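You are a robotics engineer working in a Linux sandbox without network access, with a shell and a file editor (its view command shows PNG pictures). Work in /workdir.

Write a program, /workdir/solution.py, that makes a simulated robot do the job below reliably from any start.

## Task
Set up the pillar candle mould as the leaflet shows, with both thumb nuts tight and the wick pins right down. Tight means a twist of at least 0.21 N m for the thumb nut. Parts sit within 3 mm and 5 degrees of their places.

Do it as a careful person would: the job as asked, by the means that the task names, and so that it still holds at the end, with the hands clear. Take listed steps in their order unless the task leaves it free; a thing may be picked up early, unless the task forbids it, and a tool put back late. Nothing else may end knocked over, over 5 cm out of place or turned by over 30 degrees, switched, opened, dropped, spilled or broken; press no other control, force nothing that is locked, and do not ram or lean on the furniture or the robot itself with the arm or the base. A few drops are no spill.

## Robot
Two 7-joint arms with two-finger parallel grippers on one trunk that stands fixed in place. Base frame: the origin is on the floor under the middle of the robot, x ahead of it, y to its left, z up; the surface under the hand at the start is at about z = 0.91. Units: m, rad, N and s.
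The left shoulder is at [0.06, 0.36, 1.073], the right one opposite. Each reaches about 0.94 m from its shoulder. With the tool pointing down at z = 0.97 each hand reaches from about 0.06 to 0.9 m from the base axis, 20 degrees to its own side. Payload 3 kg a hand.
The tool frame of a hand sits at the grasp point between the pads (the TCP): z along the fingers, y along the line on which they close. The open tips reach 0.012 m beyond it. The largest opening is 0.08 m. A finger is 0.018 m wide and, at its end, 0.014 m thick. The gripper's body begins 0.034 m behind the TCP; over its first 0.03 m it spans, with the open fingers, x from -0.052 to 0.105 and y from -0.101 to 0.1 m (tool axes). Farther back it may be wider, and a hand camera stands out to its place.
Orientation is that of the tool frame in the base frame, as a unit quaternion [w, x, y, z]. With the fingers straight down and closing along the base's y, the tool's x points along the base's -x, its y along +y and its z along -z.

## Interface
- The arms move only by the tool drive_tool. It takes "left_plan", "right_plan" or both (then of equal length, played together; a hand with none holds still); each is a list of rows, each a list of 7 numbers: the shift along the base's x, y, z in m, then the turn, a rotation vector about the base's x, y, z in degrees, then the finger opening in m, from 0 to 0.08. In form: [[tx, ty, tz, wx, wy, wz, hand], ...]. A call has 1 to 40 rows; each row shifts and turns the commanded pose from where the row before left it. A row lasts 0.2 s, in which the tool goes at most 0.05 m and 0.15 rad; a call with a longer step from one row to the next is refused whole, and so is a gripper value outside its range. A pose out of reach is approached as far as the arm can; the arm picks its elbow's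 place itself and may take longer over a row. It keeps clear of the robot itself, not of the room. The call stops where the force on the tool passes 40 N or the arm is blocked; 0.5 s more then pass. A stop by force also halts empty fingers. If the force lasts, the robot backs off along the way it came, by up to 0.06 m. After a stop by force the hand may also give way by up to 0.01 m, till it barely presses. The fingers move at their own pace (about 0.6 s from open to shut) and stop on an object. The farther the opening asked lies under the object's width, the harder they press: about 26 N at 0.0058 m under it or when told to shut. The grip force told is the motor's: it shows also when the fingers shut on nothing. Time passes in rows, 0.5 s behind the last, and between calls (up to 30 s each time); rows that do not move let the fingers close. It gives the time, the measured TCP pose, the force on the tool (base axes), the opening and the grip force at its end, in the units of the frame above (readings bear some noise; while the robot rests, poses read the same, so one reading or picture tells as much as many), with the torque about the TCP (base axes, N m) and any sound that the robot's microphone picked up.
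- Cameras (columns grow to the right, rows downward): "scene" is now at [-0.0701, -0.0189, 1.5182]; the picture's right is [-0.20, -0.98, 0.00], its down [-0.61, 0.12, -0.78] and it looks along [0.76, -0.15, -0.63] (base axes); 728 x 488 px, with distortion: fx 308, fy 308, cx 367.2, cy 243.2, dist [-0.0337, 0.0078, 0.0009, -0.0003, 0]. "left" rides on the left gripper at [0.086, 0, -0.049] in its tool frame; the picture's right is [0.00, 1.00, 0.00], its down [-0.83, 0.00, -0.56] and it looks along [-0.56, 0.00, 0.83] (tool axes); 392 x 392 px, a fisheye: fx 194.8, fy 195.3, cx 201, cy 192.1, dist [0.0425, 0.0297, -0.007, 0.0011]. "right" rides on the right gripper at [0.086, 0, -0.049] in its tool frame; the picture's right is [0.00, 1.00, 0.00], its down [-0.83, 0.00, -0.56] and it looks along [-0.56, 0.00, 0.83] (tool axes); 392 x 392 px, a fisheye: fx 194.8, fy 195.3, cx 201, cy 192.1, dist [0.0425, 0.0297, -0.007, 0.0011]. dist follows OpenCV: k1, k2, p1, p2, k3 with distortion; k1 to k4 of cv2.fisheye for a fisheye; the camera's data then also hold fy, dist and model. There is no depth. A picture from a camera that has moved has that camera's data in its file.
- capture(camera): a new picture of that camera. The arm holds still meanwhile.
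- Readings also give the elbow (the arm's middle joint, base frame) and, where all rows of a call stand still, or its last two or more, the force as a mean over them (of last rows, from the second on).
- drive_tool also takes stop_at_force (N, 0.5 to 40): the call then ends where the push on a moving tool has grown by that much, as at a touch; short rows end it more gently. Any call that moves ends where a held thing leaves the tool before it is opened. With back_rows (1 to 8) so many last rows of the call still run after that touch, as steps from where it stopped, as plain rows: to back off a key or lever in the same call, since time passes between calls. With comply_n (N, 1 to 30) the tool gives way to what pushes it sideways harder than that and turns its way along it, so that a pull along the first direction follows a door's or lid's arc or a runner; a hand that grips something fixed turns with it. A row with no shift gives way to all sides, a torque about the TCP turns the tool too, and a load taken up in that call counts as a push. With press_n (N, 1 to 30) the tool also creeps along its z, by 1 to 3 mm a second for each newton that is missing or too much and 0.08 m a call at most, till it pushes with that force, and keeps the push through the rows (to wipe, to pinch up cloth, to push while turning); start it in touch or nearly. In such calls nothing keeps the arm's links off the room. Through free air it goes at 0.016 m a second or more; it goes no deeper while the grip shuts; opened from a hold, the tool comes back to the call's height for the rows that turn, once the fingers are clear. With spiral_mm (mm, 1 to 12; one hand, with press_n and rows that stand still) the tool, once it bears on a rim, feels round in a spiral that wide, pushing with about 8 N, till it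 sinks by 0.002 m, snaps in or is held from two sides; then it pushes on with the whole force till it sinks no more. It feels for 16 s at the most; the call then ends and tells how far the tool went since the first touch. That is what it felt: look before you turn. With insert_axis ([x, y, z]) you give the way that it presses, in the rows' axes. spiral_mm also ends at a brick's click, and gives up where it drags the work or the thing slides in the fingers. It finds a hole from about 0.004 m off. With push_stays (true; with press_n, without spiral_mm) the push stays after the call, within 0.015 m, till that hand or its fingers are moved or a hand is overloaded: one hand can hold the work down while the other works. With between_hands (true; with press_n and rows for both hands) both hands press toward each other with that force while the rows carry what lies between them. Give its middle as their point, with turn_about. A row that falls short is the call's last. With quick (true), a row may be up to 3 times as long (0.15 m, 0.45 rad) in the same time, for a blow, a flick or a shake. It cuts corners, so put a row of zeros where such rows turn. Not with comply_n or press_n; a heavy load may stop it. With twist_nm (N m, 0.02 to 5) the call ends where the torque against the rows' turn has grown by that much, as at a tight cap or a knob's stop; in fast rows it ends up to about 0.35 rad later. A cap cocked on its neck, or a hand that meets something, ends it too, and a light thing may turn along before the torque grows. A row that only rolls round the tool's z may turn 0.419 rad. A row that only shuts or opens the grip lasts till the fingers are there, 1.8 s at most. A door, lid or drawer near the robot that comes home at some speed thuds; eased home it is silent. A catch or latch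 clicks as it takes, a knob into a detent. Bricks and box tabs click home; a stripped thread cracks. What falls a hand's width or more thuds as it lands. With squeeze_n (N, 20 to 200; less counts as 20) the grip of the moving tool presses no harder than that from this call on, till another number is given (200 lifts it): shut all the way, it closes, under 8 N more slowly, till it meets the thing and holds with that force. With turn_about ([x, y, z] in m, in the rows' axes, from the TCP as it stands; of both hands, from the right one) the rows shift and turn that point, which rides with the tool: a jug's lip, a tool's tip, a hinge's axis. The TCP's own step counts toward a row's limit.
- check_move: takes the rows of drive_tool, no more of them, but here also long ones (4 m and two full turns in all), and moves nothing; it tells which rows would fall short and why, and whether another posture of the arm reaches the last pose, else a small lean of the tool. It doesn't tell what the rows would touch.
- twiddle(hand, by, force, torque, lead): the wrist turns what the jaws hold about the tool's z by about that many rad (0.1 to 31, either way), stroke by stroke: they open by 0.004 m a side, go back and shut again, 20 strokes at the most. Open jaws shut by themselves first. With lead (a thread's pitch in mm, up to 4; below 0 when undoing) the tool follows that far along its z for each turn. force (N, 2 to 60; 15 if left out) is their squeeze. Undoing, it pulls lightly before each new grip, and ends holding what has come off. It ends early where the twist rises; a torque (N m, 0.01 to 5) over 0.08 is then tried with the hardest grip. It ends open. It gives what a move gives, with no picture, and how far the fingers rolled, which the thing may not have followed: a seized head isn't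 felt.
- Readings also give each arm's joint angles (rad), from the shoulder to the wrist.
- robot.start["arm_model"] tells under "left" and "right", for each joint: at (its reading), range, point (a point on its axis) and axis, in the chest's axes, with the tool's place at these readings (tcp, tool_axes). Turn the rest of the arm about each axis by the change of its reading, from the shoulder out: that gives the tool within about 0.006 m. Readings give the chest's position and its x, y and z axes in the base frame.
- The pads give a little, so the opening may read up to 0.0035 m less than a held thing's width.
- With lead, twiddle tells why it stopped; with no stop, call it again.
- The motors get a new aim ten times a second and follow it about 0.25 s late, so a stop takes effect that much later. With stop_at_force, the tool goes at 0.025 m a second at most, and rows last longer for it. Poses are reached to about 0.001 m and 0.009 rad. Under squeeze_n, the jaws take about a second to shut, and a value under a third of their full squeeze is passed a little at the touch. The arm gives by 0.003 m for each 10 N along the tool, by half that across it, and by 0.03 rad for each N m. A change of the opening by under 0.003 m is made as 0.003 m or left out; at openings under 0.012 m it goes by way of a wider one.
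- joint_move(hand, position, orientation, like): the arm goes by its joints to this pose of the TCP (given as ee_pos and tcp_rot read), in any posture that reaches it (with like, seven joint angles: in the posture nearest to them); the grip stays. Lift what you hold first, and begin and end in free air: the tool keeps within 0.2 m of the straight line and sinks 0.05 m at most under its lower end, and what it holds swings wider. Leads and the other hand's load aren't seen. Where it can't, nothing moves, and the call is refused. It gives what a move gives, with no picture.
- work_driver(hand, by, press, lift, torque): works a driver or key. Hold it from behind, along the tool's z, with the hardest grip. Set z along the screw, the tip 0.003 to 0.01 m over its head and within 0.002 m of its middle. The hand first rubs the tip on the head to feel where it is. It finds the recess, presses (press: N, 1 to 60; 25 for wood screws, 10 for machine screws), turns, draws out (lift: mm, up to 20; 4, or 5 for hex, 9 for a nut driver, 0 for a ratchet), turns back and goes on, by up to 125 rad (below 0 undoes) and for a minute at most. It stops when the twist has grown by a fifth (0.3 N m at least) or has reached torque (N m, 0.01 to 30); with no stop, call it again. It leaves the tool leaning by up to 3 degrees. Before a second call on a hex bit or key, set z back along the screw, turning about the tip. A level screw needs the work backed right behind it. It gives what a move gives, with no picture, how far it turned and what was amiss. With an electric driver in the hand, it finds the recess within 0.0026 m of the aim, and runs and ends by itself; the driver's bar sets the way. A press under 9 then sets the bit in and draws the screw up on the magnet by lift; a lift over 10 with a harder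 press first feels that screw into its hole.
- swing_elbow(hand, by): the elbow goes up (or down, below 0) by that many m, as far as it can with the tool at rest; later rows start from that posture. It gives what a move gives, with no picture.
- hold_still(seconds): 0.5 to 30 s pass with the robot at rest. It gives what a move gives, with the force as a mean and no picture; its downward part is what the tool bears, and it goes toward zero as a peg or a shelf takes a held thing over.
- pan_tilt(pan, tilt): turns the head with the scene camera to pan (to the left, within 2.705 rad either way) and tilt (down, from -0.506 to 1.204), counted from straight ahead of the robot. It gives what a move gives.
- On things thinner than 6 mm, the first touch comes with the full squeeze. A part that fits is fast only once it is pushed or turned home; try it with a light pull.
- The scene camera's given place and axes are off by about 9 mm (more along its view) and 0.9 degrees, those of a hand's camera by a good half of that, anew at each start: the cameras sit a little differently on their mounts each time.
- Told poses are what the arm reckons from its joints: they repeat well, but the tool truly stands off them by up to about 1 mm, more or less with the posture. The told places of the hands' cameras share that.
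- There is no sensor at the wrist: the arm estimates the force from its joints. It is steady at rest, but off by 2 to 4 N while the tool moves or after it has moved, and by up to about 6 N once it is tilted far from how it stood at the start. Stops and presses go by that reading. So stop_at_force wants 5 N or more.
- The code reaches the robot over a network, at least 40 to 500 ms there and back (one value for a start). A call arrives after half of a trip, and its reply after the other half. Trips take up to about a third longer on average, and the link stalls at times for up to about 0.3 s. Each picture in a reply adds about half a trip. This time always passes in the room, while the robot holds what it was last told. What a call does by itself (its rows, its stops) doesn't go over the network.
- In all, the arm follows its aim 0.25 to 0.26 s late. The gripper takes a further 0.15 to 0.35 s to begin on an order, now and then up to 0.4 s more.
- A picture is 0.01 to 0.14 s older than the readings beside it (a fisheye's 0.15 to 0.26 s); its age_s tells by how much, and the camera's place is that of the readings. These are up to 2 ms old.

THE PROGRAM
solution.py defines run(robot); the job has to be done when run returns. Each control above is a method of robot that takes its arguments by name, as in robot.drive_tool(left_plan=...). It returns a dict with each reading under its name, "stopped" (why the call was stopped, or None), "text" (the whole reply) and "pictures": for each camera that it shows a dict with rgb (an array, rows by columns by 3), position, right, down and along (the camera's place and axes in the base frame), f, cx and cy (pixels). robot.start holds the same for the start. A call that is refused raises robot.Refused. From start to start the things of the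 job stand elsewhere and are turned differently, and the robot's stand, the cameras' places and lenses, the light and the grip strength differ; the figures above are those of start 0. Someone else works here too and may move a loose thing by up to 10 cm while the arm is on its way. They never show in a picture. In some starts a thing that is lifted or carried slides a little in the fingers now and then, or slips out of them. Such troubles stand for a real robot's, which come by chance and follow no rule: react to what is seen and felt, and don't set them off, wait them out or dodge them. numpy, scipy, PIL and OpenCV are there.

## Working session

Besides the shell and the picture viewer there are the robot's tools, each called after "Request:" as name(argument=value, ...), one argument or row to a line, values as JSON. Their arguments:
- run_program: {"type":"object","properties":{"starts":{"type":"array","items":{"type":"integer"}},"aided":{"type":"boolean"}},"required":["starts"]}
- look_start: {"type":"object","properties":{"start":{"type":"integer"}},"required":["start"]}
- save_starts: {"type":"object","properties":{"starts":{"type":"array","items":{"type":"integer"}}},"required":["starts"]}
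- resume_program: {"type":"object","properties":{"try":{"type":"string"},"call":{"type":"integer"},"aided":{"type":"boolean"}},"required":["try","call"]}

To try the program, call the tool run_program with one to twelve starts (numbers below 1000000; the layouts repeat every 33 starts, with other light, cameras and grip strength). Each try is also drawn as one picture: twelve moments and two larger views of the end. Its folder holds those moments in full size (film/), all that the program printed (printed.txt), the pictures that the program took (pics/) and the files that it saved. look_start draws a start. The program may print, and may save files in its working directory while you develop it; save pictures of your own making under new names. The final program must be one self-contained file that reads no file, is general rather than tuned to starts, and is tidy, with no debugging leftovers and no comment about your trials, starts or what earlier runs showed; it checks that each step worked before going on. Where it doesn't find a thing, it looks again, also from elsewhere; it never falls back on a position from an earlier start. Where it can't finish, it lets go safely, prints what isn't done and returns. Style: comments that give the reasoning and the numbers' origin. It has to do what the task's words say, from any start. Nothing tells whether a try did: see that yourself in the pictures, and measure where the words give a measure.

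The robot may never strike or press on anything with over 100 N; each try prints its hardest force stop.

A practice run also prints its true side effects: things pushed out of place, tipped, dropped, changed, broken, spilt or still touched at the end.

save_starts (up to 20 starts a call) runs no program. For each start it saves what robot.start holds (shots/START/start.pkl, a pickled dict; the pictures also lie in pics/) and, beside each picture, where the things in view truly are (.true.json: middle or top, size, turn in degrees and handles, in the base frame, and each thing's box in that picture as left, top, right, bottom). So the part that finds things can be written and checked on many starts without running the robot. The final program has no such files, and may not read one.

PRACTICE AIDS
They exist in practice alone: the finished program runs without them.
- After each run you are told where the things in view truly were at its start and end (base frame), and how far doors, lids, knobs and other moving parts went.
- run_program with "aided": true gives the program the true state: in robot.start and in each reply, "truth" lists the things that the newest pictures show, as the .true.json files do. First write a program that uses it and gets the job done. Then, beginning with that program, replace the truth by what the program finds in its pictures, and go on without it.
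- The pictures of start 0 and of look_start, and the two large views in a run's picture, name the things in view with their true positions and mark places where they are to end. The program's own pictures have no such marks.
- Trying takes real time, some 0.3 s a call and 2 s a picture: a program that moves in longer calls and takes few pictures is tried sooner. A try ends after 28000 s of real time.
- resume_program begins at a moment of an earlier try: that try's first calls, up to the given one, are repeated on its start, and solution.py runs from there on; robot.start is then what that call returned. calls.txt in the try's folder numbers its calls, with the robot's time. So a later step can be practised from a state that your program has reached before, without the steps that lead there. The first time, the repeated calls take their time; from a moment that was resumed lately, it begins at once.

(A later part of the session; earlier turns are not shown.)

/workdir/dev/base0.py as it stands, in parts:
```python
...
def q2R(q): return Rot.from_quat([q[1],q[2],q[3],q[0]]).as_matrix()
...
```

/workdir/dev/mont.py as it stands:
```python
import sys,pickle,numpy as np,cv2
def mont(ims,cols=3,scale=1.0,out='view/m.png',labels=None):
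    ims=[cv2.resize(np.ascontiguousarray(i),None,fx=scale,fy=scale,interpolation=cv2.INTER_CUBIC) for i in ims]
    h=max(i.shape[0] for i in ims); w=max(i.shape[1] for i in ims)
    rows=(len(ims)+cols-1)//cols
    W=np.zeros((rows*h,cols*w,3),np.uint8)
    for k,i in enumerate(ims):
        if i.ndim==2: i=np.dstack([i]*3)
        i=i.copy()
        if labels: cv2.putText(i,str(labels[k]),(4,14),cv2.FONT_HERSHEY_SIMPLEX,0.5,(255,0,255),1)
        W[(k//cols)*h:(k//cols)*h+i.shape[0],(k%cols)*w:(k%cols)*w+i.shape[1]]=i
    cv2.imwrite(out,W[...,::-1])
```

View /workdir/view/a.png

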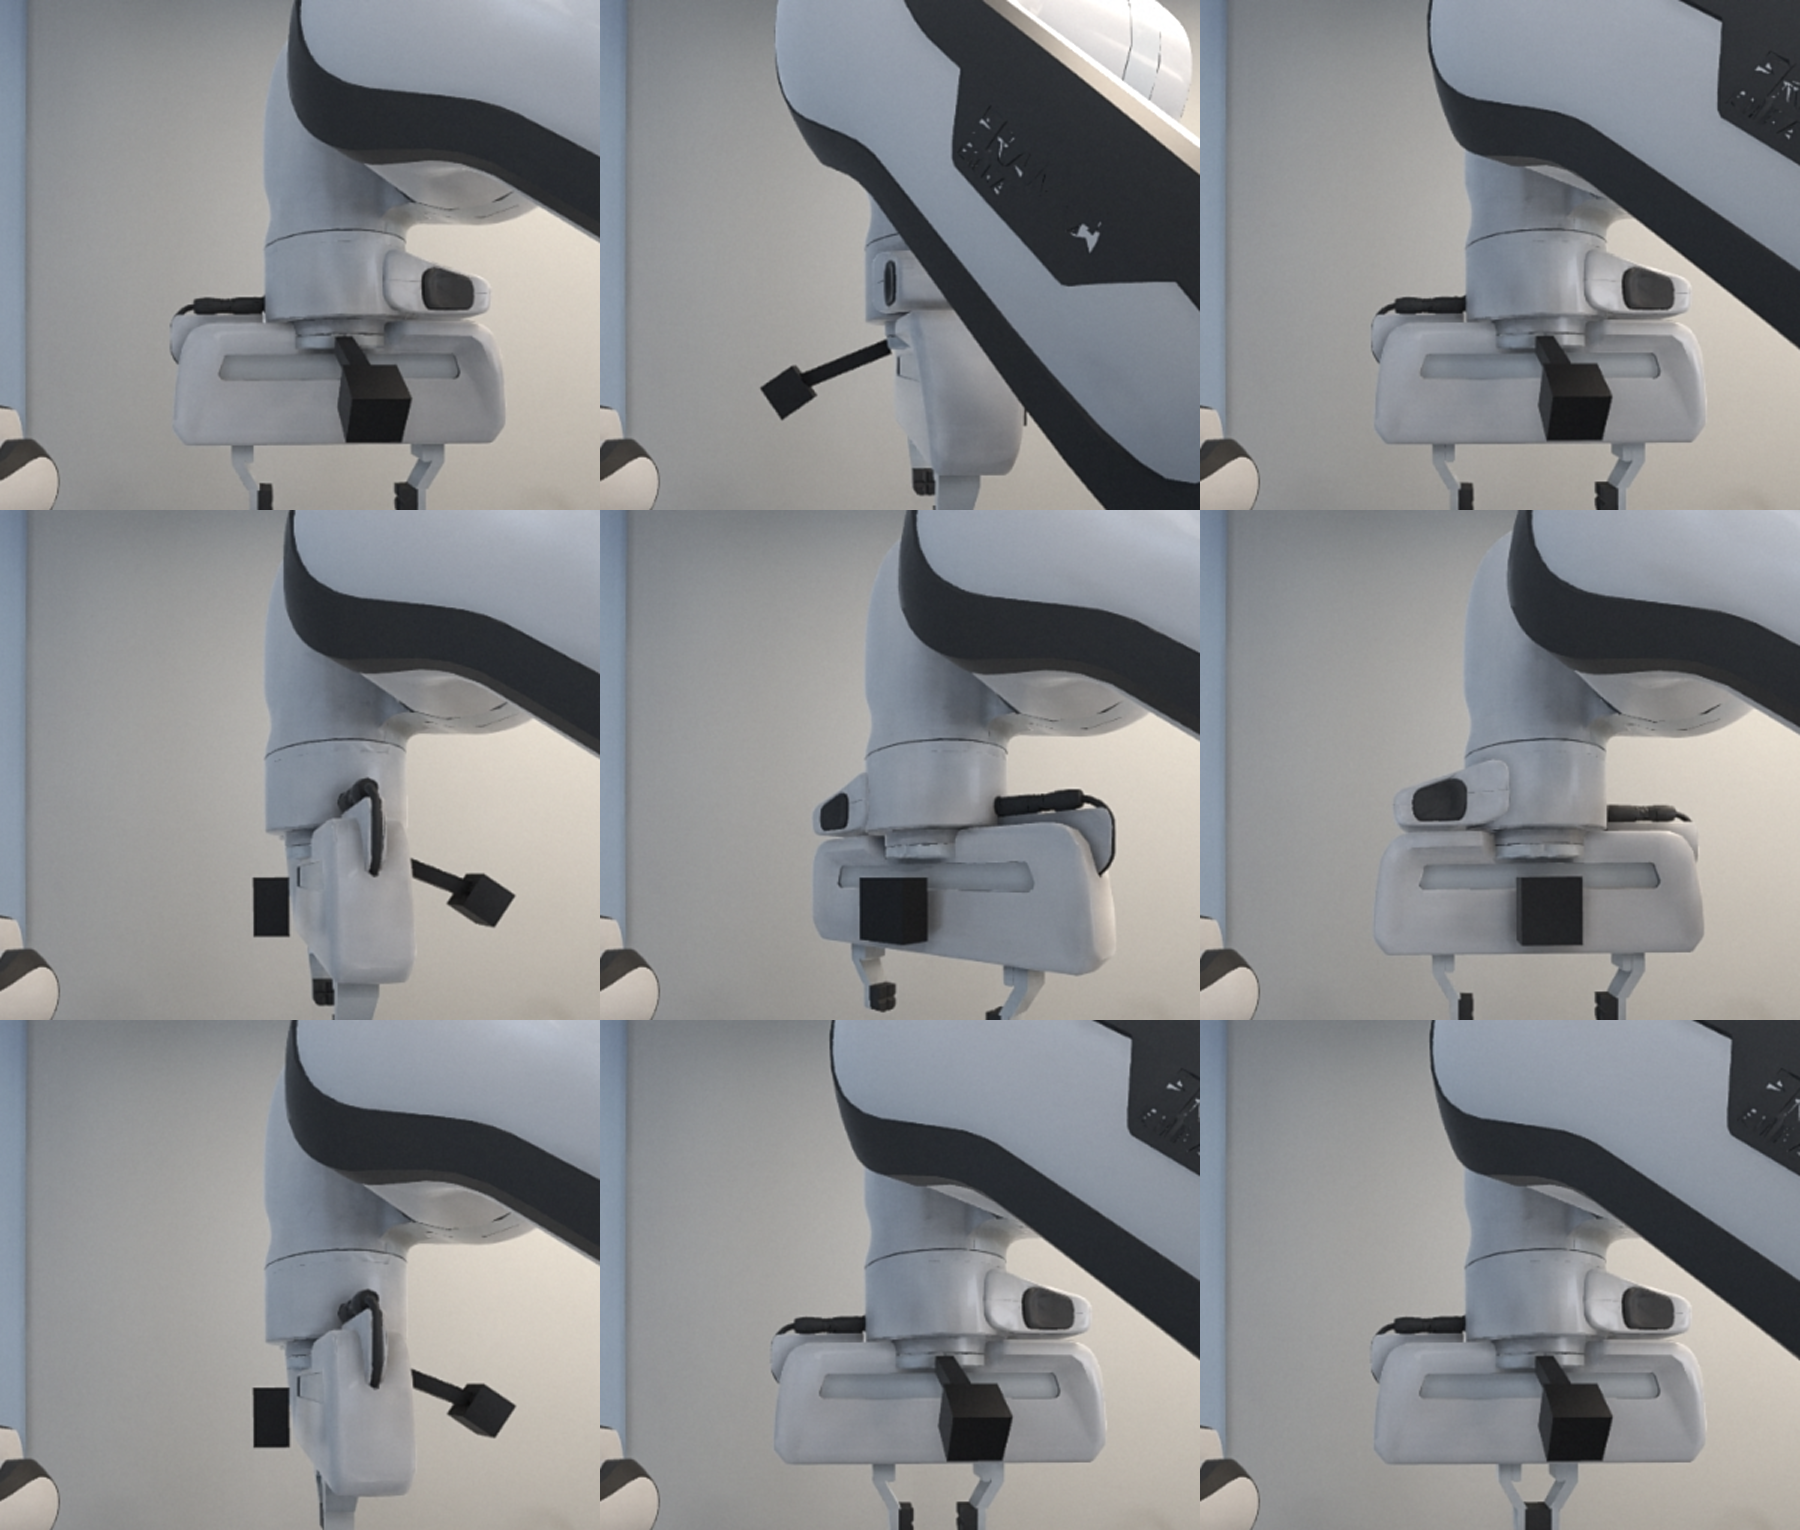

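View /workdir/view/b.png

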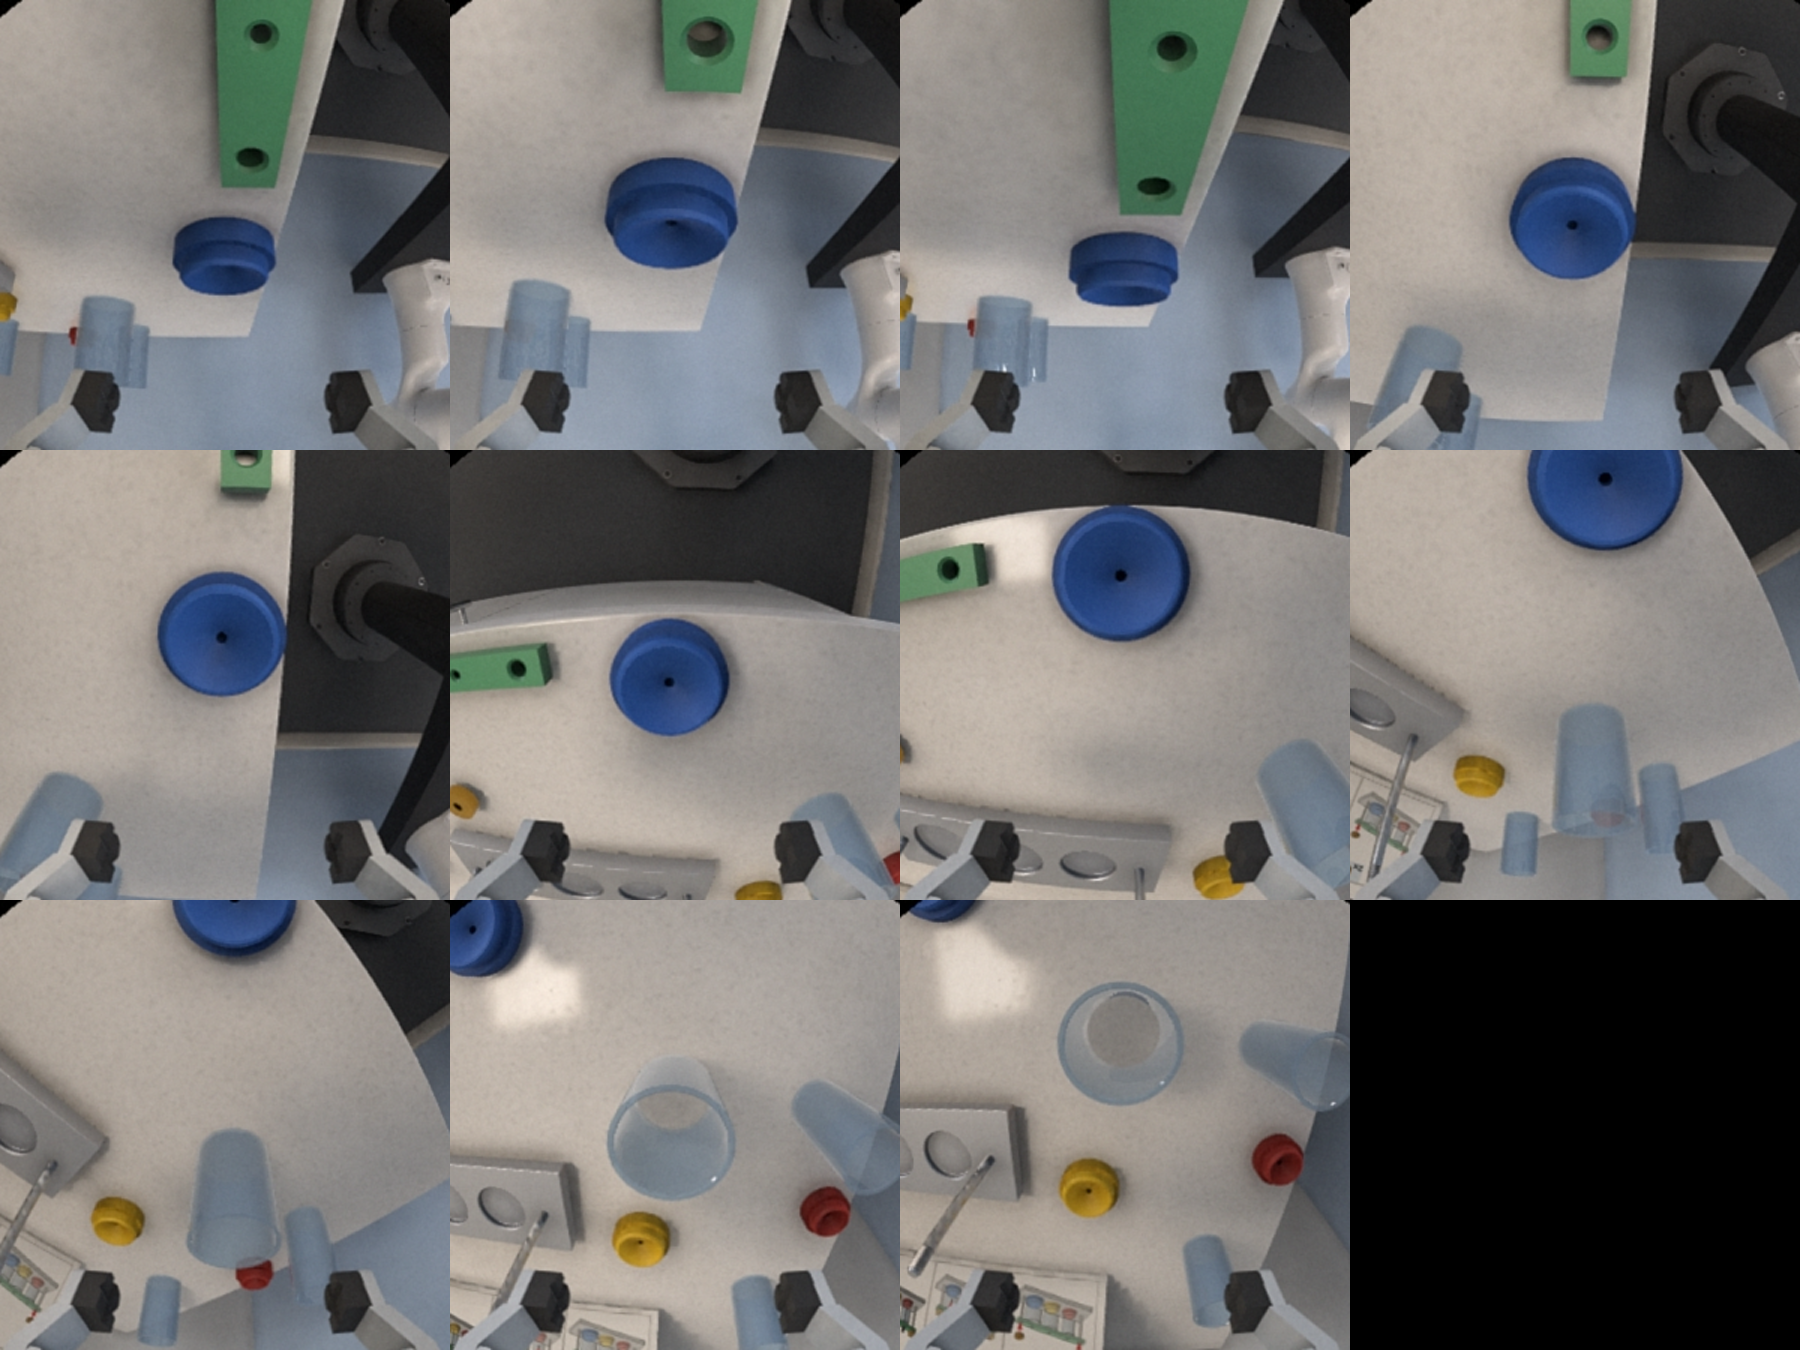

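View /workdir/view/c.png

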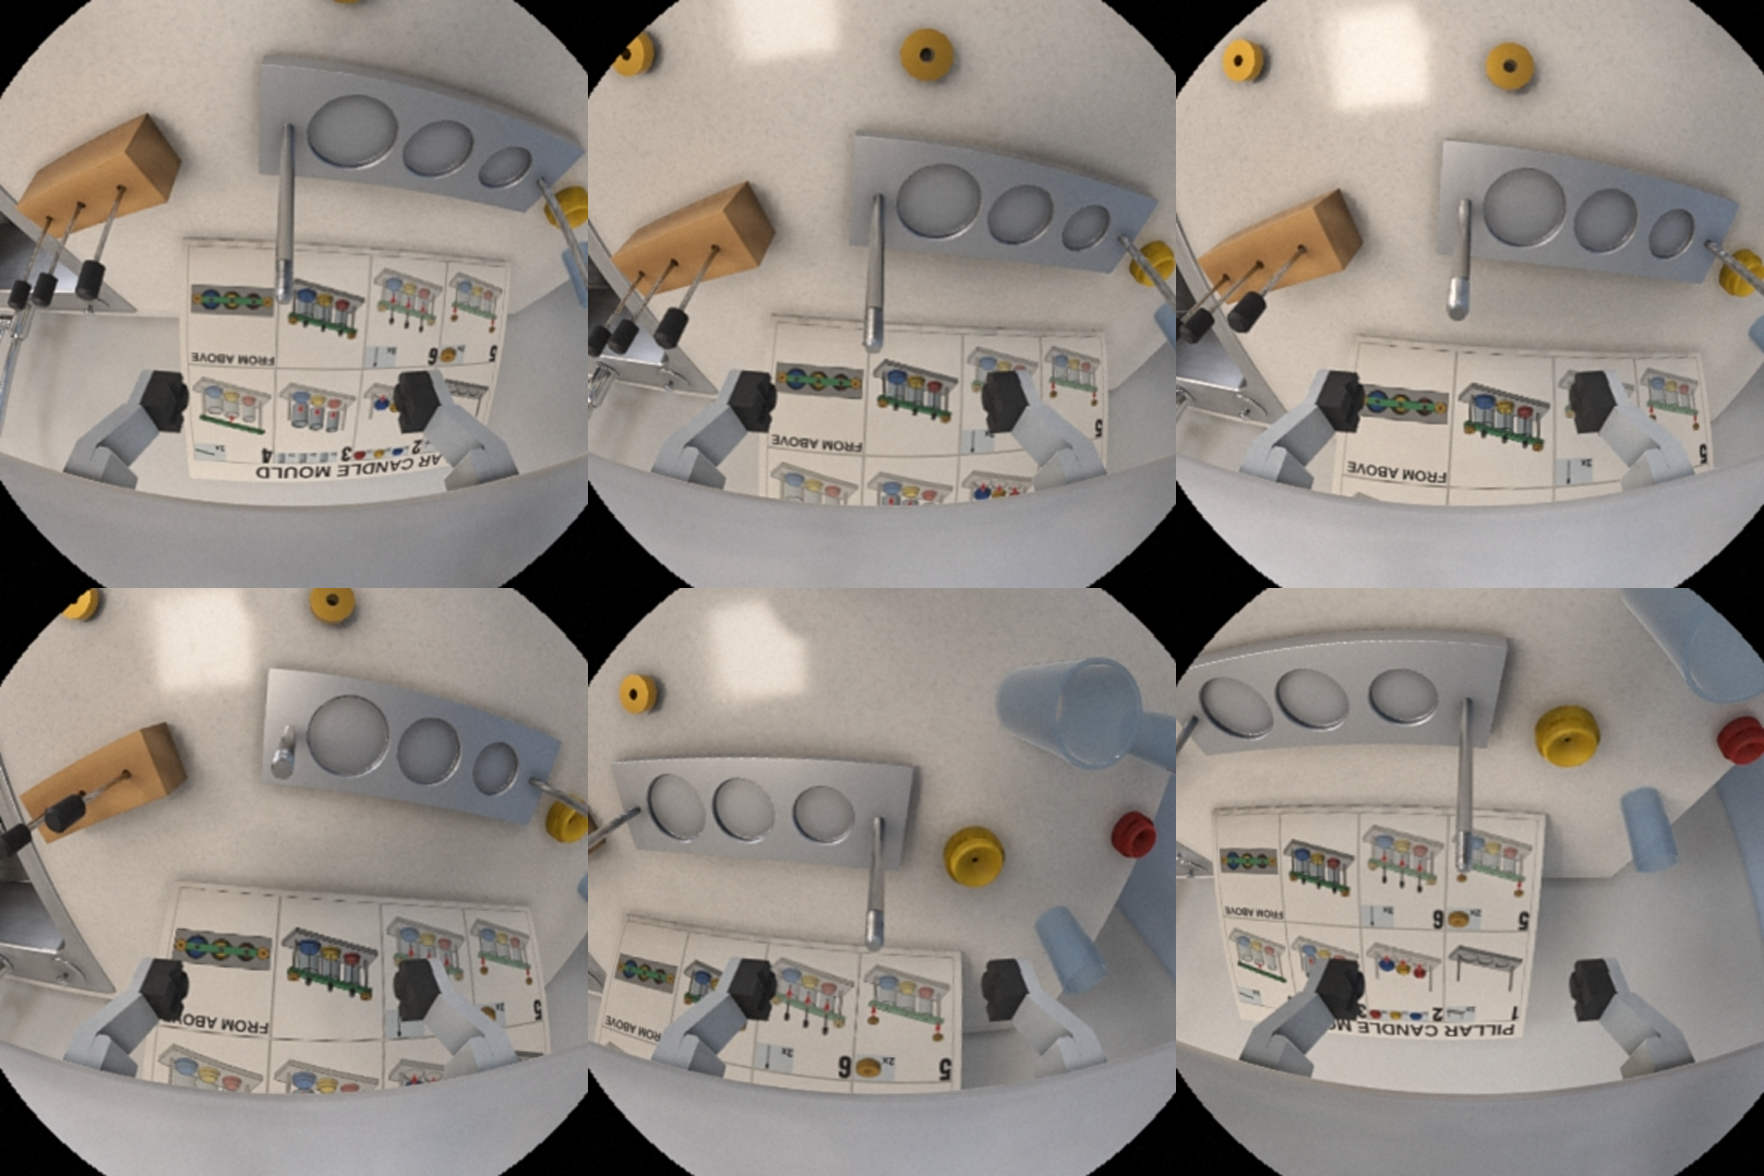

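```bash
cd /workdir; cat > dev/chk1.py <<'E'
import sys; sys.path.insert(0,'dev')
from base0 import *
np.set_printoptions(precision=4,suppress=True,linewidth=200)
for run in ('004','005'):
  L=pickle.load(open(f'runs/{run}_start0/log.pkl','rb'))
  for l in L:
    if l[1]!='right': continue
    p=l[2]['pictures']['right']; o=l[3]
    R=q2R(o['right_tcp_rot']); t=np.array(o['right_ee_pos'])
    C=np.array([p['right'],p['down'],p['along']]).T
    print(R.T@(p['position']-t), (R.T@C)[:,2],(R.T@C)[:,0],p['age_s'])
for s in range(8):
    o=pickle.load(open(f'shots/{s}/start.pkl','rb'))
    for h in ('left','right'):
        p=o['pictures'][h]
        R=q2R(o[h+'_tcp_rot']); t=np.array(o[h+'_ee_pos'])
        C=np.array([p['right'],p['down'],p['along']]).T
        print(s,h,R.T@(p['position']-t), (R.T@C)[:,2],(R.T@C)[:,0],p['age_s'])
E
python3 dev/chk1.py
```

```text
[ 0.0848 -0.0016 -0.0471] [-0.561   0.0006  0.8278] [ 0.0003  1.     -0.0005] 0.176
[ 0.0862 -0.0017 -0.047 ] [-0.5614  0.0008  0.8275] [-0.0008  1.     -0.0015] 0.168
[ 0.0874 -0.0013 -0.0469] [-0.562  0.001  0.827] [-0.0008  1.     -0.0017] 0.17
[ 0.0874 -0.0012 -0.0471] [-0.5616  0.0008  0.8274] [-0.0002  1.     -0.0011] 0.182
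[ 0.0868 -0.0012 -0.0474] [-0.5621  0.0012  0.8271] [ 0.0001  1.0001 -0.0014] 0.183
[ 0.0879 -0.     -0.0466] [-0.563   0.0014  0.8265] [-0.0001  1.     -0.0017] 0.172
[ 0.0841 -0.0002 -0.0469] [-0.5629  0.0007  0.8265] [0.0021 1.     0.0006] 0.171
[ 0.0848  0.0013 -0.0469] [-0.5628  0.0001  0.8267] [0.0018 1.     0.0011] 0.187
[ 0.0848  0.0012 -0.0465] [-0.564  -0.001   0.8258] [0.0017 1.     0.0023] 0.155
[ 0.0845  0.0009 -0.0471] [-0.5628 -0.0004  0.8266] [0.0001 1.     0.0005] 0.187
[ 0.0859 -0.0012 -0.0467] [-0.5612  0.0012  0.8277] [ 0.0004  1.     -0.0011] 0.168
[ 0.0848 -0.0014 -0.0477] [-0.5618  0.0005  0.8273] [0.0013 1.     0.0003] 0.174
[ 0.0848 -0.0012 -0.047 ] [-0.5621  0.      0.827 ] [0.0006 1.     0.0003] 0.178
[ 0.0864 -0.0014 -0.047 ] [-0.5612  0.0019  0.8277] [ 0.0008  1.     -0.0019] 0.157
[ 0.0866 -0.0015 -0.0467] [-0.561   0.002   0.8277] [ 0.001   1.     -0.0017] 0.177
[ 0.085  -0.0013 -0.0475] [-0.5616 -0.0006  0.8274] [0.0001 1.     0.0008] 0.186
[ 0.0866 -0.0015 -0.047 ] [-0.561   0.0003  0.8279] [ 0.0001  1.     -0.0004] 0.163
[ 0.0869 -0.0012 -0.0468] [-0.5607  0.0001  0.828 ] [-0.0002  1.     -0.0002] 0.188
[ 0.0863 -0.0012 -0.0471] [-0.5609  0.0005  0.828 ] [ 0.0002  1.     -0.0004] 0.156
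[ 0.0861 -0.0011 -0.0473] [-0.5611  0.0004  0.8278] [ 0.0004  1.     -0.0002] 0.178
[ 0.0864 -0.0016 -0.047 ] [-0.5602  0.0009  0.8284] [ 0.0004  1.     -0.0009] 0.173
[ 0.0864 -0.0015 -0.047 ] [-0.5602  0.0008  0.8284] [ 0.0004  1.     -0.0007] 0.178
[ 0.0867 -0.0018 -0.0472] [-0.5604  0.0004  0.8282] [-0.0002  1.     -0.0005] 0.156
[ 0.0867 -0.0015 -0.0468] [-0.5618  0.0014  0.8272] [-0.0001  1.0001 -0.0019] 0.187
[ 0.0866 -0.0012 -0.047 ] [-0.5619  0.0004  0.8272] [ 0.0004  1.0001 -0.0003] 0.168
[ 0.0859 -0.0012 -0.0468] [-0.5614  0.0021  0.8275] [ 0.0006  1.     -0.0022] 0.187
[ 0.0857 -0.0011 -0.0467] [-0.5615  0.0011  0.8275] [ 0.0014  1.0001 -0.0004] 0.159
[ 0.0881 -0.0007 -0.0481] [-0.5633  0.0005  0.8263] [-0.0012  1.     -0.0015] 0.162
[ 0.0884 -0.0008 -0.0481] [-0.563   0.0001  0.8265] [-0.0017  1.     -0.0015] 0.166
[ 0.0879 -0.001  -0.0483] [-0.5617  0.0014  0.8273] [ 0.0005  1.     -0.0015] 0.158
[ 0.0875 -0.0014 -0.0471] [-0.5636  0.0013  0.826 ] [-0.0001  1.     -0.0017] 0.16
[ 0.0877 -0.001  -0.0471] [-0.5625  0.0019  0.8268] [ 0.0021  1.     -0.0009] 0.161
[ 0.0847 -0.0015 -0.047 ] [-0.5614  0.0017  0.8275] [ 0.0017  1.     -0.0008] 0.155
[ 0.085  -0.0011 -0.0469] [-0.5627  0.0002  0.8267] [ 0.0002  1.     -0.0001] 0.176
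[ 0.0868 -0.0015 -0.047 ] [-0.5624  0.0011  0.827 ] [-0.0009  1.     -0.0018] 0.166
[ 0.0864 -0.0015 -0.0474] [-0.5624  0.0017  0.8269] [ 0.0005  1.     -0.0019] 0.18
[ 0.0847 -0.0015 -0.0472] [-0.5612  0.001   0.8276] [0.0021 1.     0.0002] 0.163
[ 0.085  -0.0014 -0.0472] [-0.5611  0.0005  0.8278] [ 0.0005  1.     -0.0003] 0.174
[ 0.0859 -0.0014 -0.0466] [-0.561   0.0015  0.8278] [ 0.002   1.     -0.0004] 0.168
[ 0.0853 -0.0014 -0.047 ] [-0.5626  0.0004  0.8267] [0.001  1.     0.0001] 0.173
[ 0.0851 -0.0014 -0.0469] [-0.5612 -0.0004  0.8277] [0.0004 1.     0.0008] 0.185
[ 0.0847 -0.0012 -0.047 ] [-0.5614 -0.0004  0.8275] [-0.0001  1.      0.0004] 0.173
[ 0.0848 -0.0009 -0.0469] [-0.5617  0.0008  0.8273] [-0.0006  1.     -0.0015] 0.179
[ 0.0862 -0.0011 -0.0466] [-0.5612  0.0009  0.8277] [ 0.0012  1.     -0.0002] 0.161
[ 0.0851 -0.0012 -0.0469] [-0.5604 -0.0002  0.8282] [0.0005 1.     0.0005] 0.181
[ 0.0848 -0.001  -0.0467] [-0.5603 -0.0005  0.8282] [0.0004 1.     0.0009] 0.169
[ 0.0874 -0.0012 -0.0473] [-0.5634  0.0006  0.8263] [ 0.      1.     -0.0006] 0.16
[ 0.087  -0.0011 -0.0472] [-0.561   0.0036  0.8278] [ 0.0015  1.     -0.0033] 0.181
[ 0.0861 -0.0018 -0.0475] [-0.5617  0.0025  0.8274] [ 0.0028  0.9999 -0.0011] 0.177
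[ 0.085   0.0011 -0.047 ] [-0.5636 -0.0015  0.8261] [0.0012 1.     0.0025] 0.175
[ 0.0848  0.001  -0.0471] [-0.5632 -0.003   0.8264] [-0.0033  1.      0.0014] 0.165
0 left [ 0.0859 -0.0004 -0.0485] [-0.5608  0.0007  0.828 ] [ 0.0007  1.     -0.0003] 0.226
0 right [ 0.085  -0.0013 -0.0471] [-0.561   0.0008  0.8278] [ 0.0009  1.     -0.0004] 0.182
1 left [ 0.0859  0.0006 -0.0486] [-0.5617 -0.0017  0.8274] [0.0003 1.     0.0022] 0.192
1 right [ 0.0866  0.0014 -0.0469] [-0.5614 -0.0019  0.8275] [-0.0003  1.      0.0021] 0.236
2 left [ 0.0856 -0.0006 -0.0487] [-0.5624  0.001   0.8269] [ 0.0003  1.     -0.001 ] 0.172
2 right [ 0.0847 -0.0008 -0.0474] [-0.5627 -0.0002  0.8267] [-0.0004  1.      0.    ] 0.173
3 left [ 0.0859 -0.0005 -0.0487] [-0.5634  0.      0.8261] [0.0005 1.     0.0005] 0.185
3 right [ 0.0852 -0.001  -0.0479] [-0.5627 -0.0002  0.8266] [0.0003 1.     0.0004] 0.181
4 left [ 0.0856  0.0003 -0.0486] [-0.5618  0.0001  0.8273] [-0.0017  1.     -0.0012] 0.19
4 right [ 0.0855  0.0009 -0.0475] [-0.562   0.0003  0.8271] [-0.0006  1.     -0.0007] 0.193
5 left [ 0.0859  0.0005 -0.0486] [-0.5623  0.0002  0.827 ] [ 0.0002  1.     -0.0001] 0.204
5 right [ 0.0868  0.0006 -0.0479] [-0.5618  0.0009  0.8272] [ 0.0002  1.     -0.001 ] 0.243
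6 left [ 0.0861 -0.0003 -0.0484] [-0.5633 -0.001   0.8263] [-0.0003  1.      0.0009] 0.195
6 right [ 0.0854 -0.0013 -0.0474] [-0.5634 -0.0016  0.8262] [-0.0007  1.      0.0014] 0.249
7 left [ 0.0864  0.0005 -0.0488] [-0.5622  0.0002  0.8271] [-0.0004  1.     -0.0005] 0.229
7 right [ 0.0871  0.0003 -0.0477] [-0.5613 -0.0001  0.8275] [-0.001   1.     -0.0005] 0.173
```

```bash
cd /workdir; python3 -c "
import sys; sys.path.insert(0,'dev')
from mont import *
L=pickle.load(open('runs/004_start0/log.pkl','rb'))
P=[l[2]['pictures'][l[1]]['rgb'] for l in L if l[0]=='plate']
L=pickle.load(open('runs/005_start0/log.pkl','rb'))
S=[l[2]['pictures'][l[1]]['rgb'] for l in L if l[0]=='side']
T=[l[2]['pictures'][l[1]]['rgb'] for l in L if l[0]=='stud']
ims=[P[0][80:180,90:190],P[2][20:120,145:245],P[7][90:190,145:245],S[1][85:185,145:245],S[1][0:100,165:265],S[6][35:135,145:245],T[2][130:230,145:245],P[0][235:335,50:150],S[10][45:145,145:245]]
ims=[cv2.resize(i,None,fx=6,fy=6,interpolation=cv2.INTER_NEAREST) for i in ims]
mont(ims,3,1,'view/a.png')
print(S[6][85,138:160]); print(P[0][130,108:122,1],P[0][130,158:178,1])
"
```

```text
[[206 194 180]
 [203 190 178]
 [198 186 175]
 [193 181 170]
 [189 178 167]
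 [185 174 162]
 [177 166 155]
 [172 161 154]
 [161 156 156]
 [106 109 124]
 [ 65  75 106]
 [ 50  67 108]
 [ 49  71 118]
 [ 50  77 128]
 [ 54  82 137]
 [ 56  84 142]
 [ 54  84 142]
 [ 47  76 133]
 [ 37  64 121]
 [ 33  60 117]
 [ 32  62 117]
 [ 35  63 118]]
[124 126 127 125 106  71  59  86 107 112 114 116 119 125] [128 124 125 124 118 110 124 138 138 135 135 137 128  98  79  85  96  99
 101 105]
```

View /workdir/view/a.png

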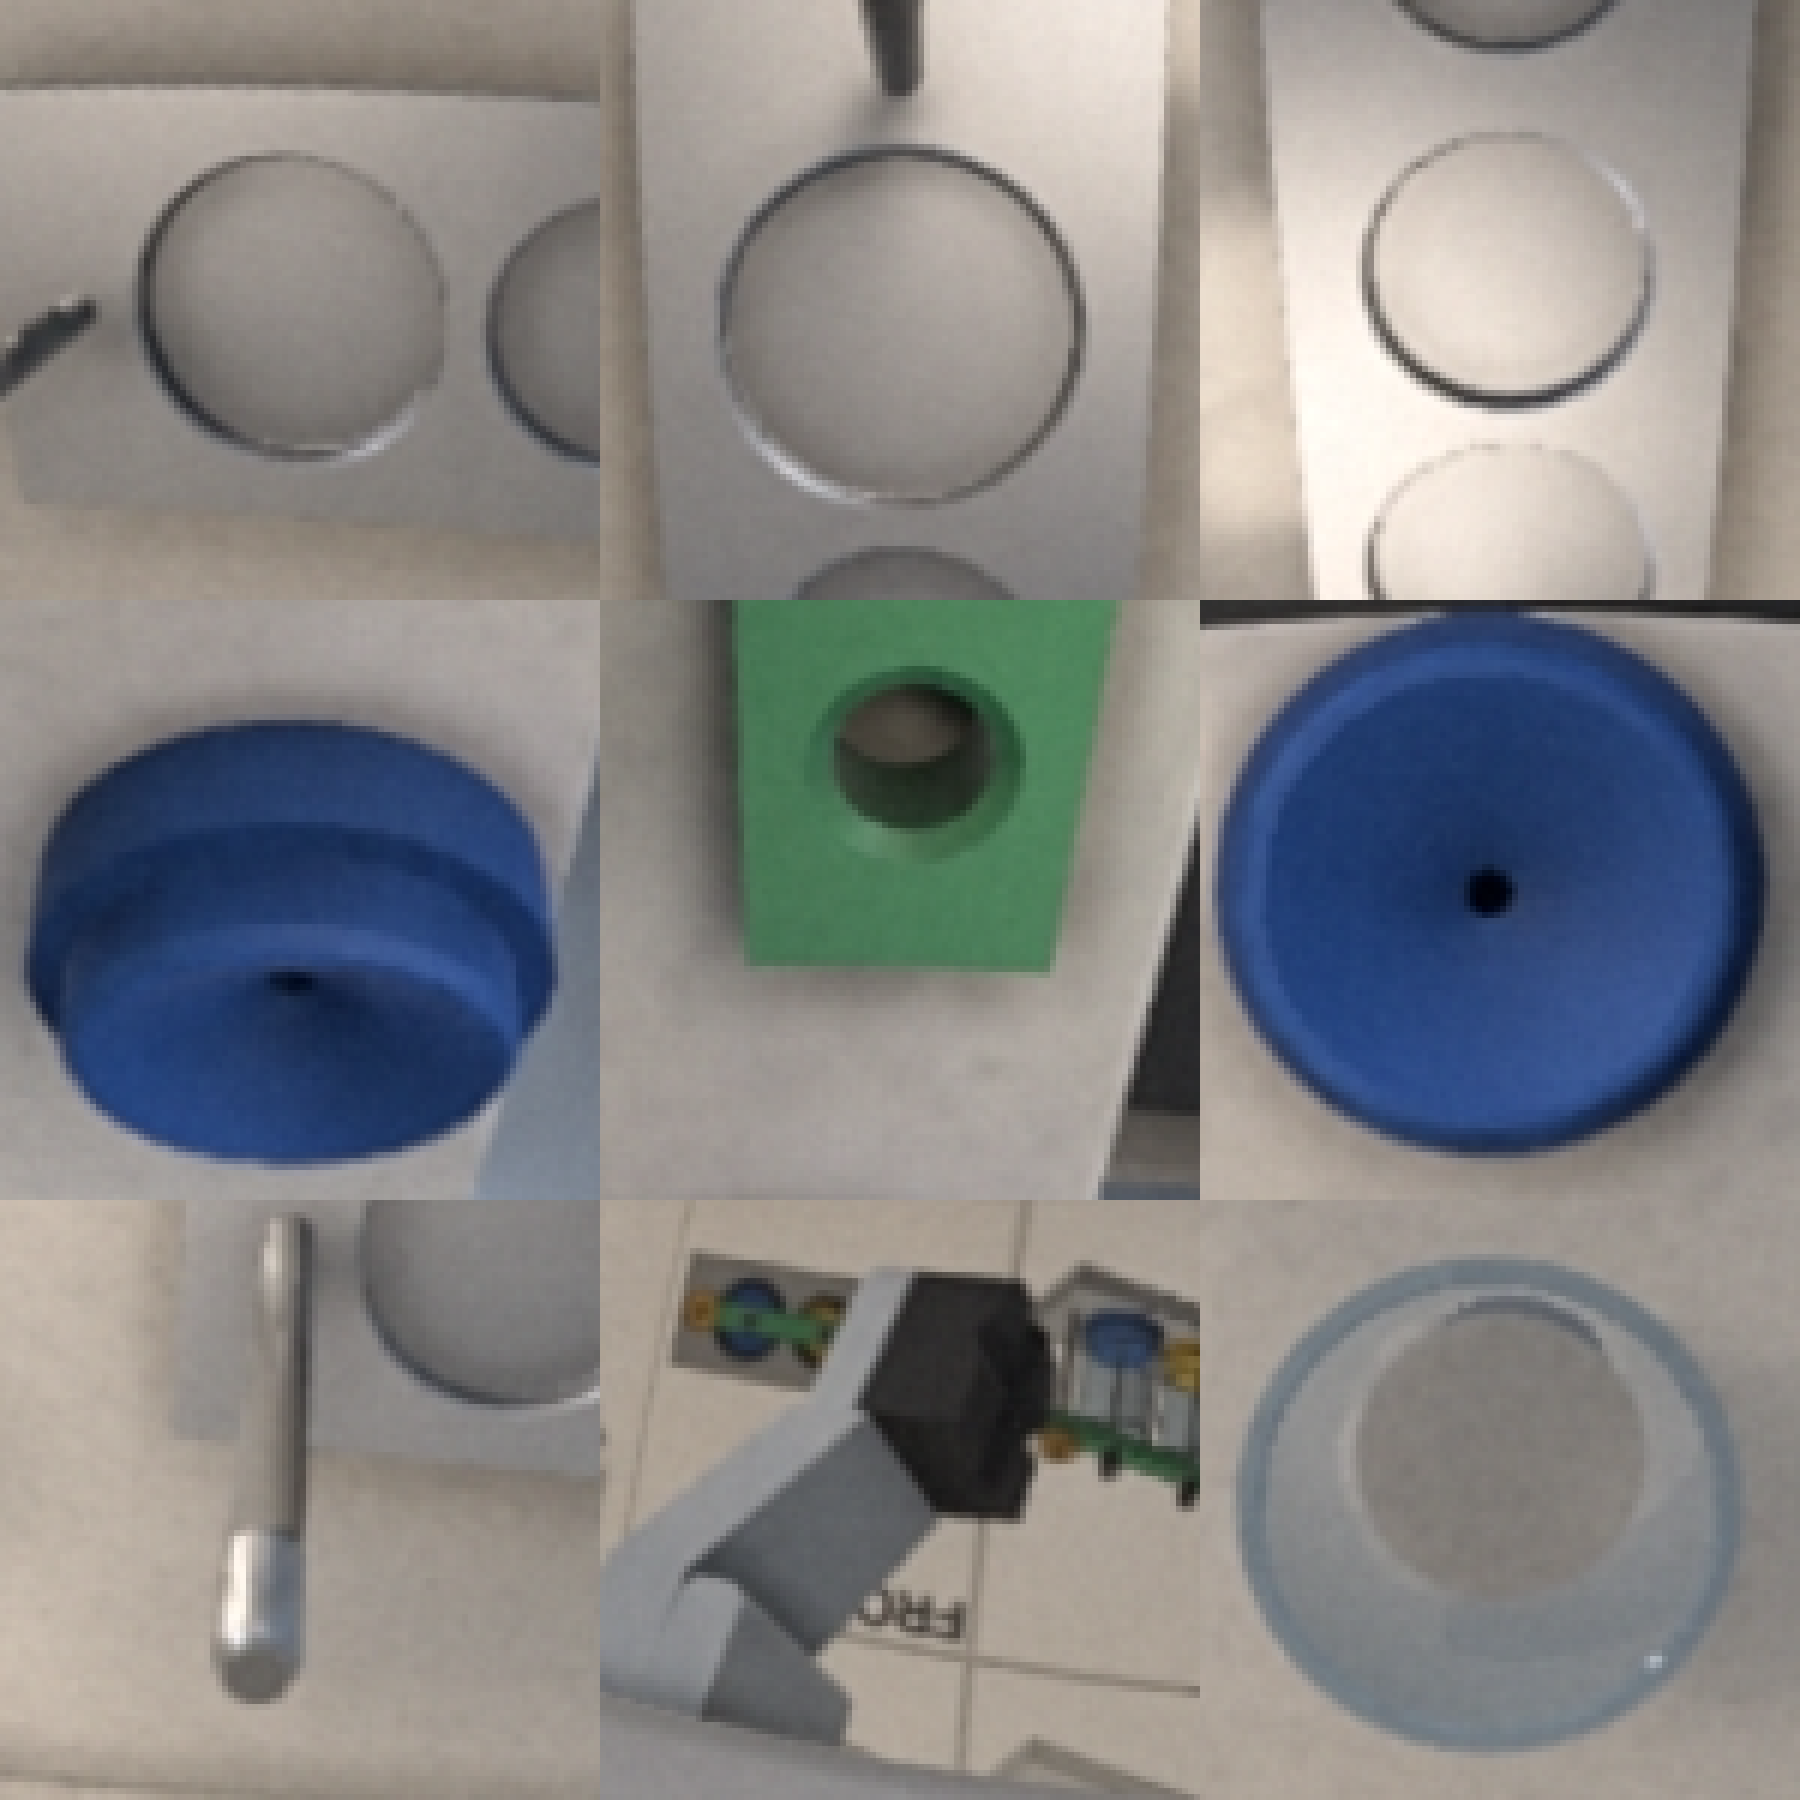

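```bash
cd /workdir; cat > dev/cam.py <<'E'
import numpy as np, cv2, pickle
from scipy.spatial.transform import Rotation as Rot
from scipy.optimize import least_squares
from base0 import q2R
np.set_printoptions(precision=4,suppress=True,linewidth=200)
NOM=np.array([0.086,0,-0.049])
RC=np.array([[0,1,0],[-0.8272,0,-0.5619],[-0.5619,0,0.8272]]).T
class V:
    def __init__(s,pic,o=None,h='right',src='tcp'):
        s.pic=pic; s.rgb=pic['rgb']; s.f=np.array([pic['f'],pic['fy']]); s.c=np.array([pic['cx'],pic['cy']]); s.k=np.array(pic['dist']); s.fish=pic['model']=='fisheye'
        C=np.array([pic['right'],pic['down'],pic['along']]).T
        u,_,vt=np.linalg.svd(C); s.R0=u@vt; s.pc=np.array(pic['position'])
        if o is not None and s.fish:
            s.Rt=s.R0@RC.T; s.tt=np.array(o[h+'_ee_pos']); s.pt=s.tt+s.Rt@NOM
        s.p0=s.pt if (o is not None and src=='tcp' and s.fish) else s.pc
        s.set(np.zeros(6))
    def set(s,m):
        s.p=s.p0+s.R0@m[:3]; s.R=s.R0@Rot.from_rotvec(m[3:6]).as_matrix()
    def proj(s,P):
        Q=(np.asarray(P)-s.p)@s.R
        if s.fish:
            r=np.hypot(Q[...,0],Q[...,1])+1e-12; t=np.arctan2(r,Q[...,2]); t2=t*t; k=s.k
            d=t*(1+t2*(k[0]+t2*(k[1]+t2*(k[2]+t2*k[3]))))
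            return Q[...,:2]*(d/r)[...,None]*s.f+s.c
        x=Q[...,0]/Q[...,2]; y=Q[...,1]/Q[...,2]; r2=x*x+y*y; k=s.k
        g=1+r2*(k[0]+r2*(k[1]+r2*k[4]))
        return np.stack([x*g+2*k[2]*x*y+k[3]*(r2+2*x*x),y*g+k[2]*(r2+2*y*y)+2*k[3]*x*y],-1)*s.f+s.c
    def ray(s,uv):
        q=(np.asarray(uv,float)-s.c)/s.f; d=np.hypot(q[...,0],q[...,1])+1e-12; k=s.k
        if s.fish:
            t=d.copy()
            for _ in range(15):
                t2=t*t; t=d/(1+t2*(k[0]+t2*(k[1]+t2*(k[2]+t2*k[3]))))
            r=np.concatenate([q*(np.sin(t)/d)[...,None],np.cos(t)[...,None]],-1)
        else:
            t=d.copy()
            for _ in range(15):
                t2=t*t; t=d/(1+t2*(k[0]+t2*k[1]))
            r=np.concatenate([q*(t/d)[...,None],np.ones_like(t)[...,None]],-1); r/=np.linalg.norm(r,axis=-1,keepdims=True)
        return r@s.R.T
    def onz(s,uv,z):
        r=s.ray(uv); return s.p+r*((z-s.p[2])/r[...,2])[...,None]
    def warp(s,o,ex,ey,n,m,res):
        a,b=np.meshgrid((np.arange(n)-(n-1)/2)*res,(np.arange(m)-(m-1)/2)*res)
        uv=s.proj(np.array(o)+a[...,None]*np.array(ex)+b[...,None]*np.array(ey)).astype(np.float32)
        return cv2.remap(s.rgb,uv[...,0],uv[...,1],cv2.INTER_CUBIC)
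def load(run,tags=None,src='tcp'):
    L=pickle.load(open(f'runs/{run}/log.pkl','rb')); out=[]
    for l in L:
        if tags is None or l[0] in tags:
            v=V(l[2]['pictures'][l[1]],l[3] if len(l)>3 else None,l[1],src); v.tag=l[0]; v.o=l[3] if len(l)>3 else None; v.truth=l[2].get('truth'); out.append(v)
    return out
E
cat > dev/ba1.py <<'E'
import sys; sys.path.insert(0,'dev')
from cam import *
src=sys.argv[1]
Vs=load('004_start0',['plate'],src)+load('005_start0',['side','stud','bar'],src)
sift=cv2.SIFT_create(contrastThreshold=0.015)
def mask(v):
    m=np.zeros((392,392),np.uint8); cv2.circle(m,(201,192),205,255,-1); m[238:]=0; m[238:330,135:255]=255; return m
for v in Vs:
    g=cv2.resize(cv2.cvtColor(v.rgb,cv2.COLOR_RGB2GRAY),None,fx=2,fy=2,interpolation=cv2.INTER_CUBIC)
# dark dots: nut holes, cone holes, bar holes
pts={'n1':[0.605,-0.255,0.925],'n2':[0.578,-0.441,0.925],'cb':[0.509,-0.082,0.920],'cy':[0.754,0.007,0.920]}
for i,y in enumerate((-0.066,0,0.066)): pts[f'b{i}']=[0.499,-0.267+y,0.921]
from mont import mont
ims=[]
for v in Vs:
    im=v.warp([0.707,-0.177,0.926],[np.sin(np.radians(-6)),np.cos(np.radians(-6))*1,0][::1] if 0 else [np.cos(np.radians(-96)),np.sin(np.radians(-96)),0],[np.cos(np.radians(-186)),np.sin(np.radians(-186)),0],560,220,0.0005)
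    ims.append(im)
mont(ims[:16]+ims[27:32],3,1,'view/a.png')
E
python3 dev/ba1.py tcp
```

```text
(no output)
```

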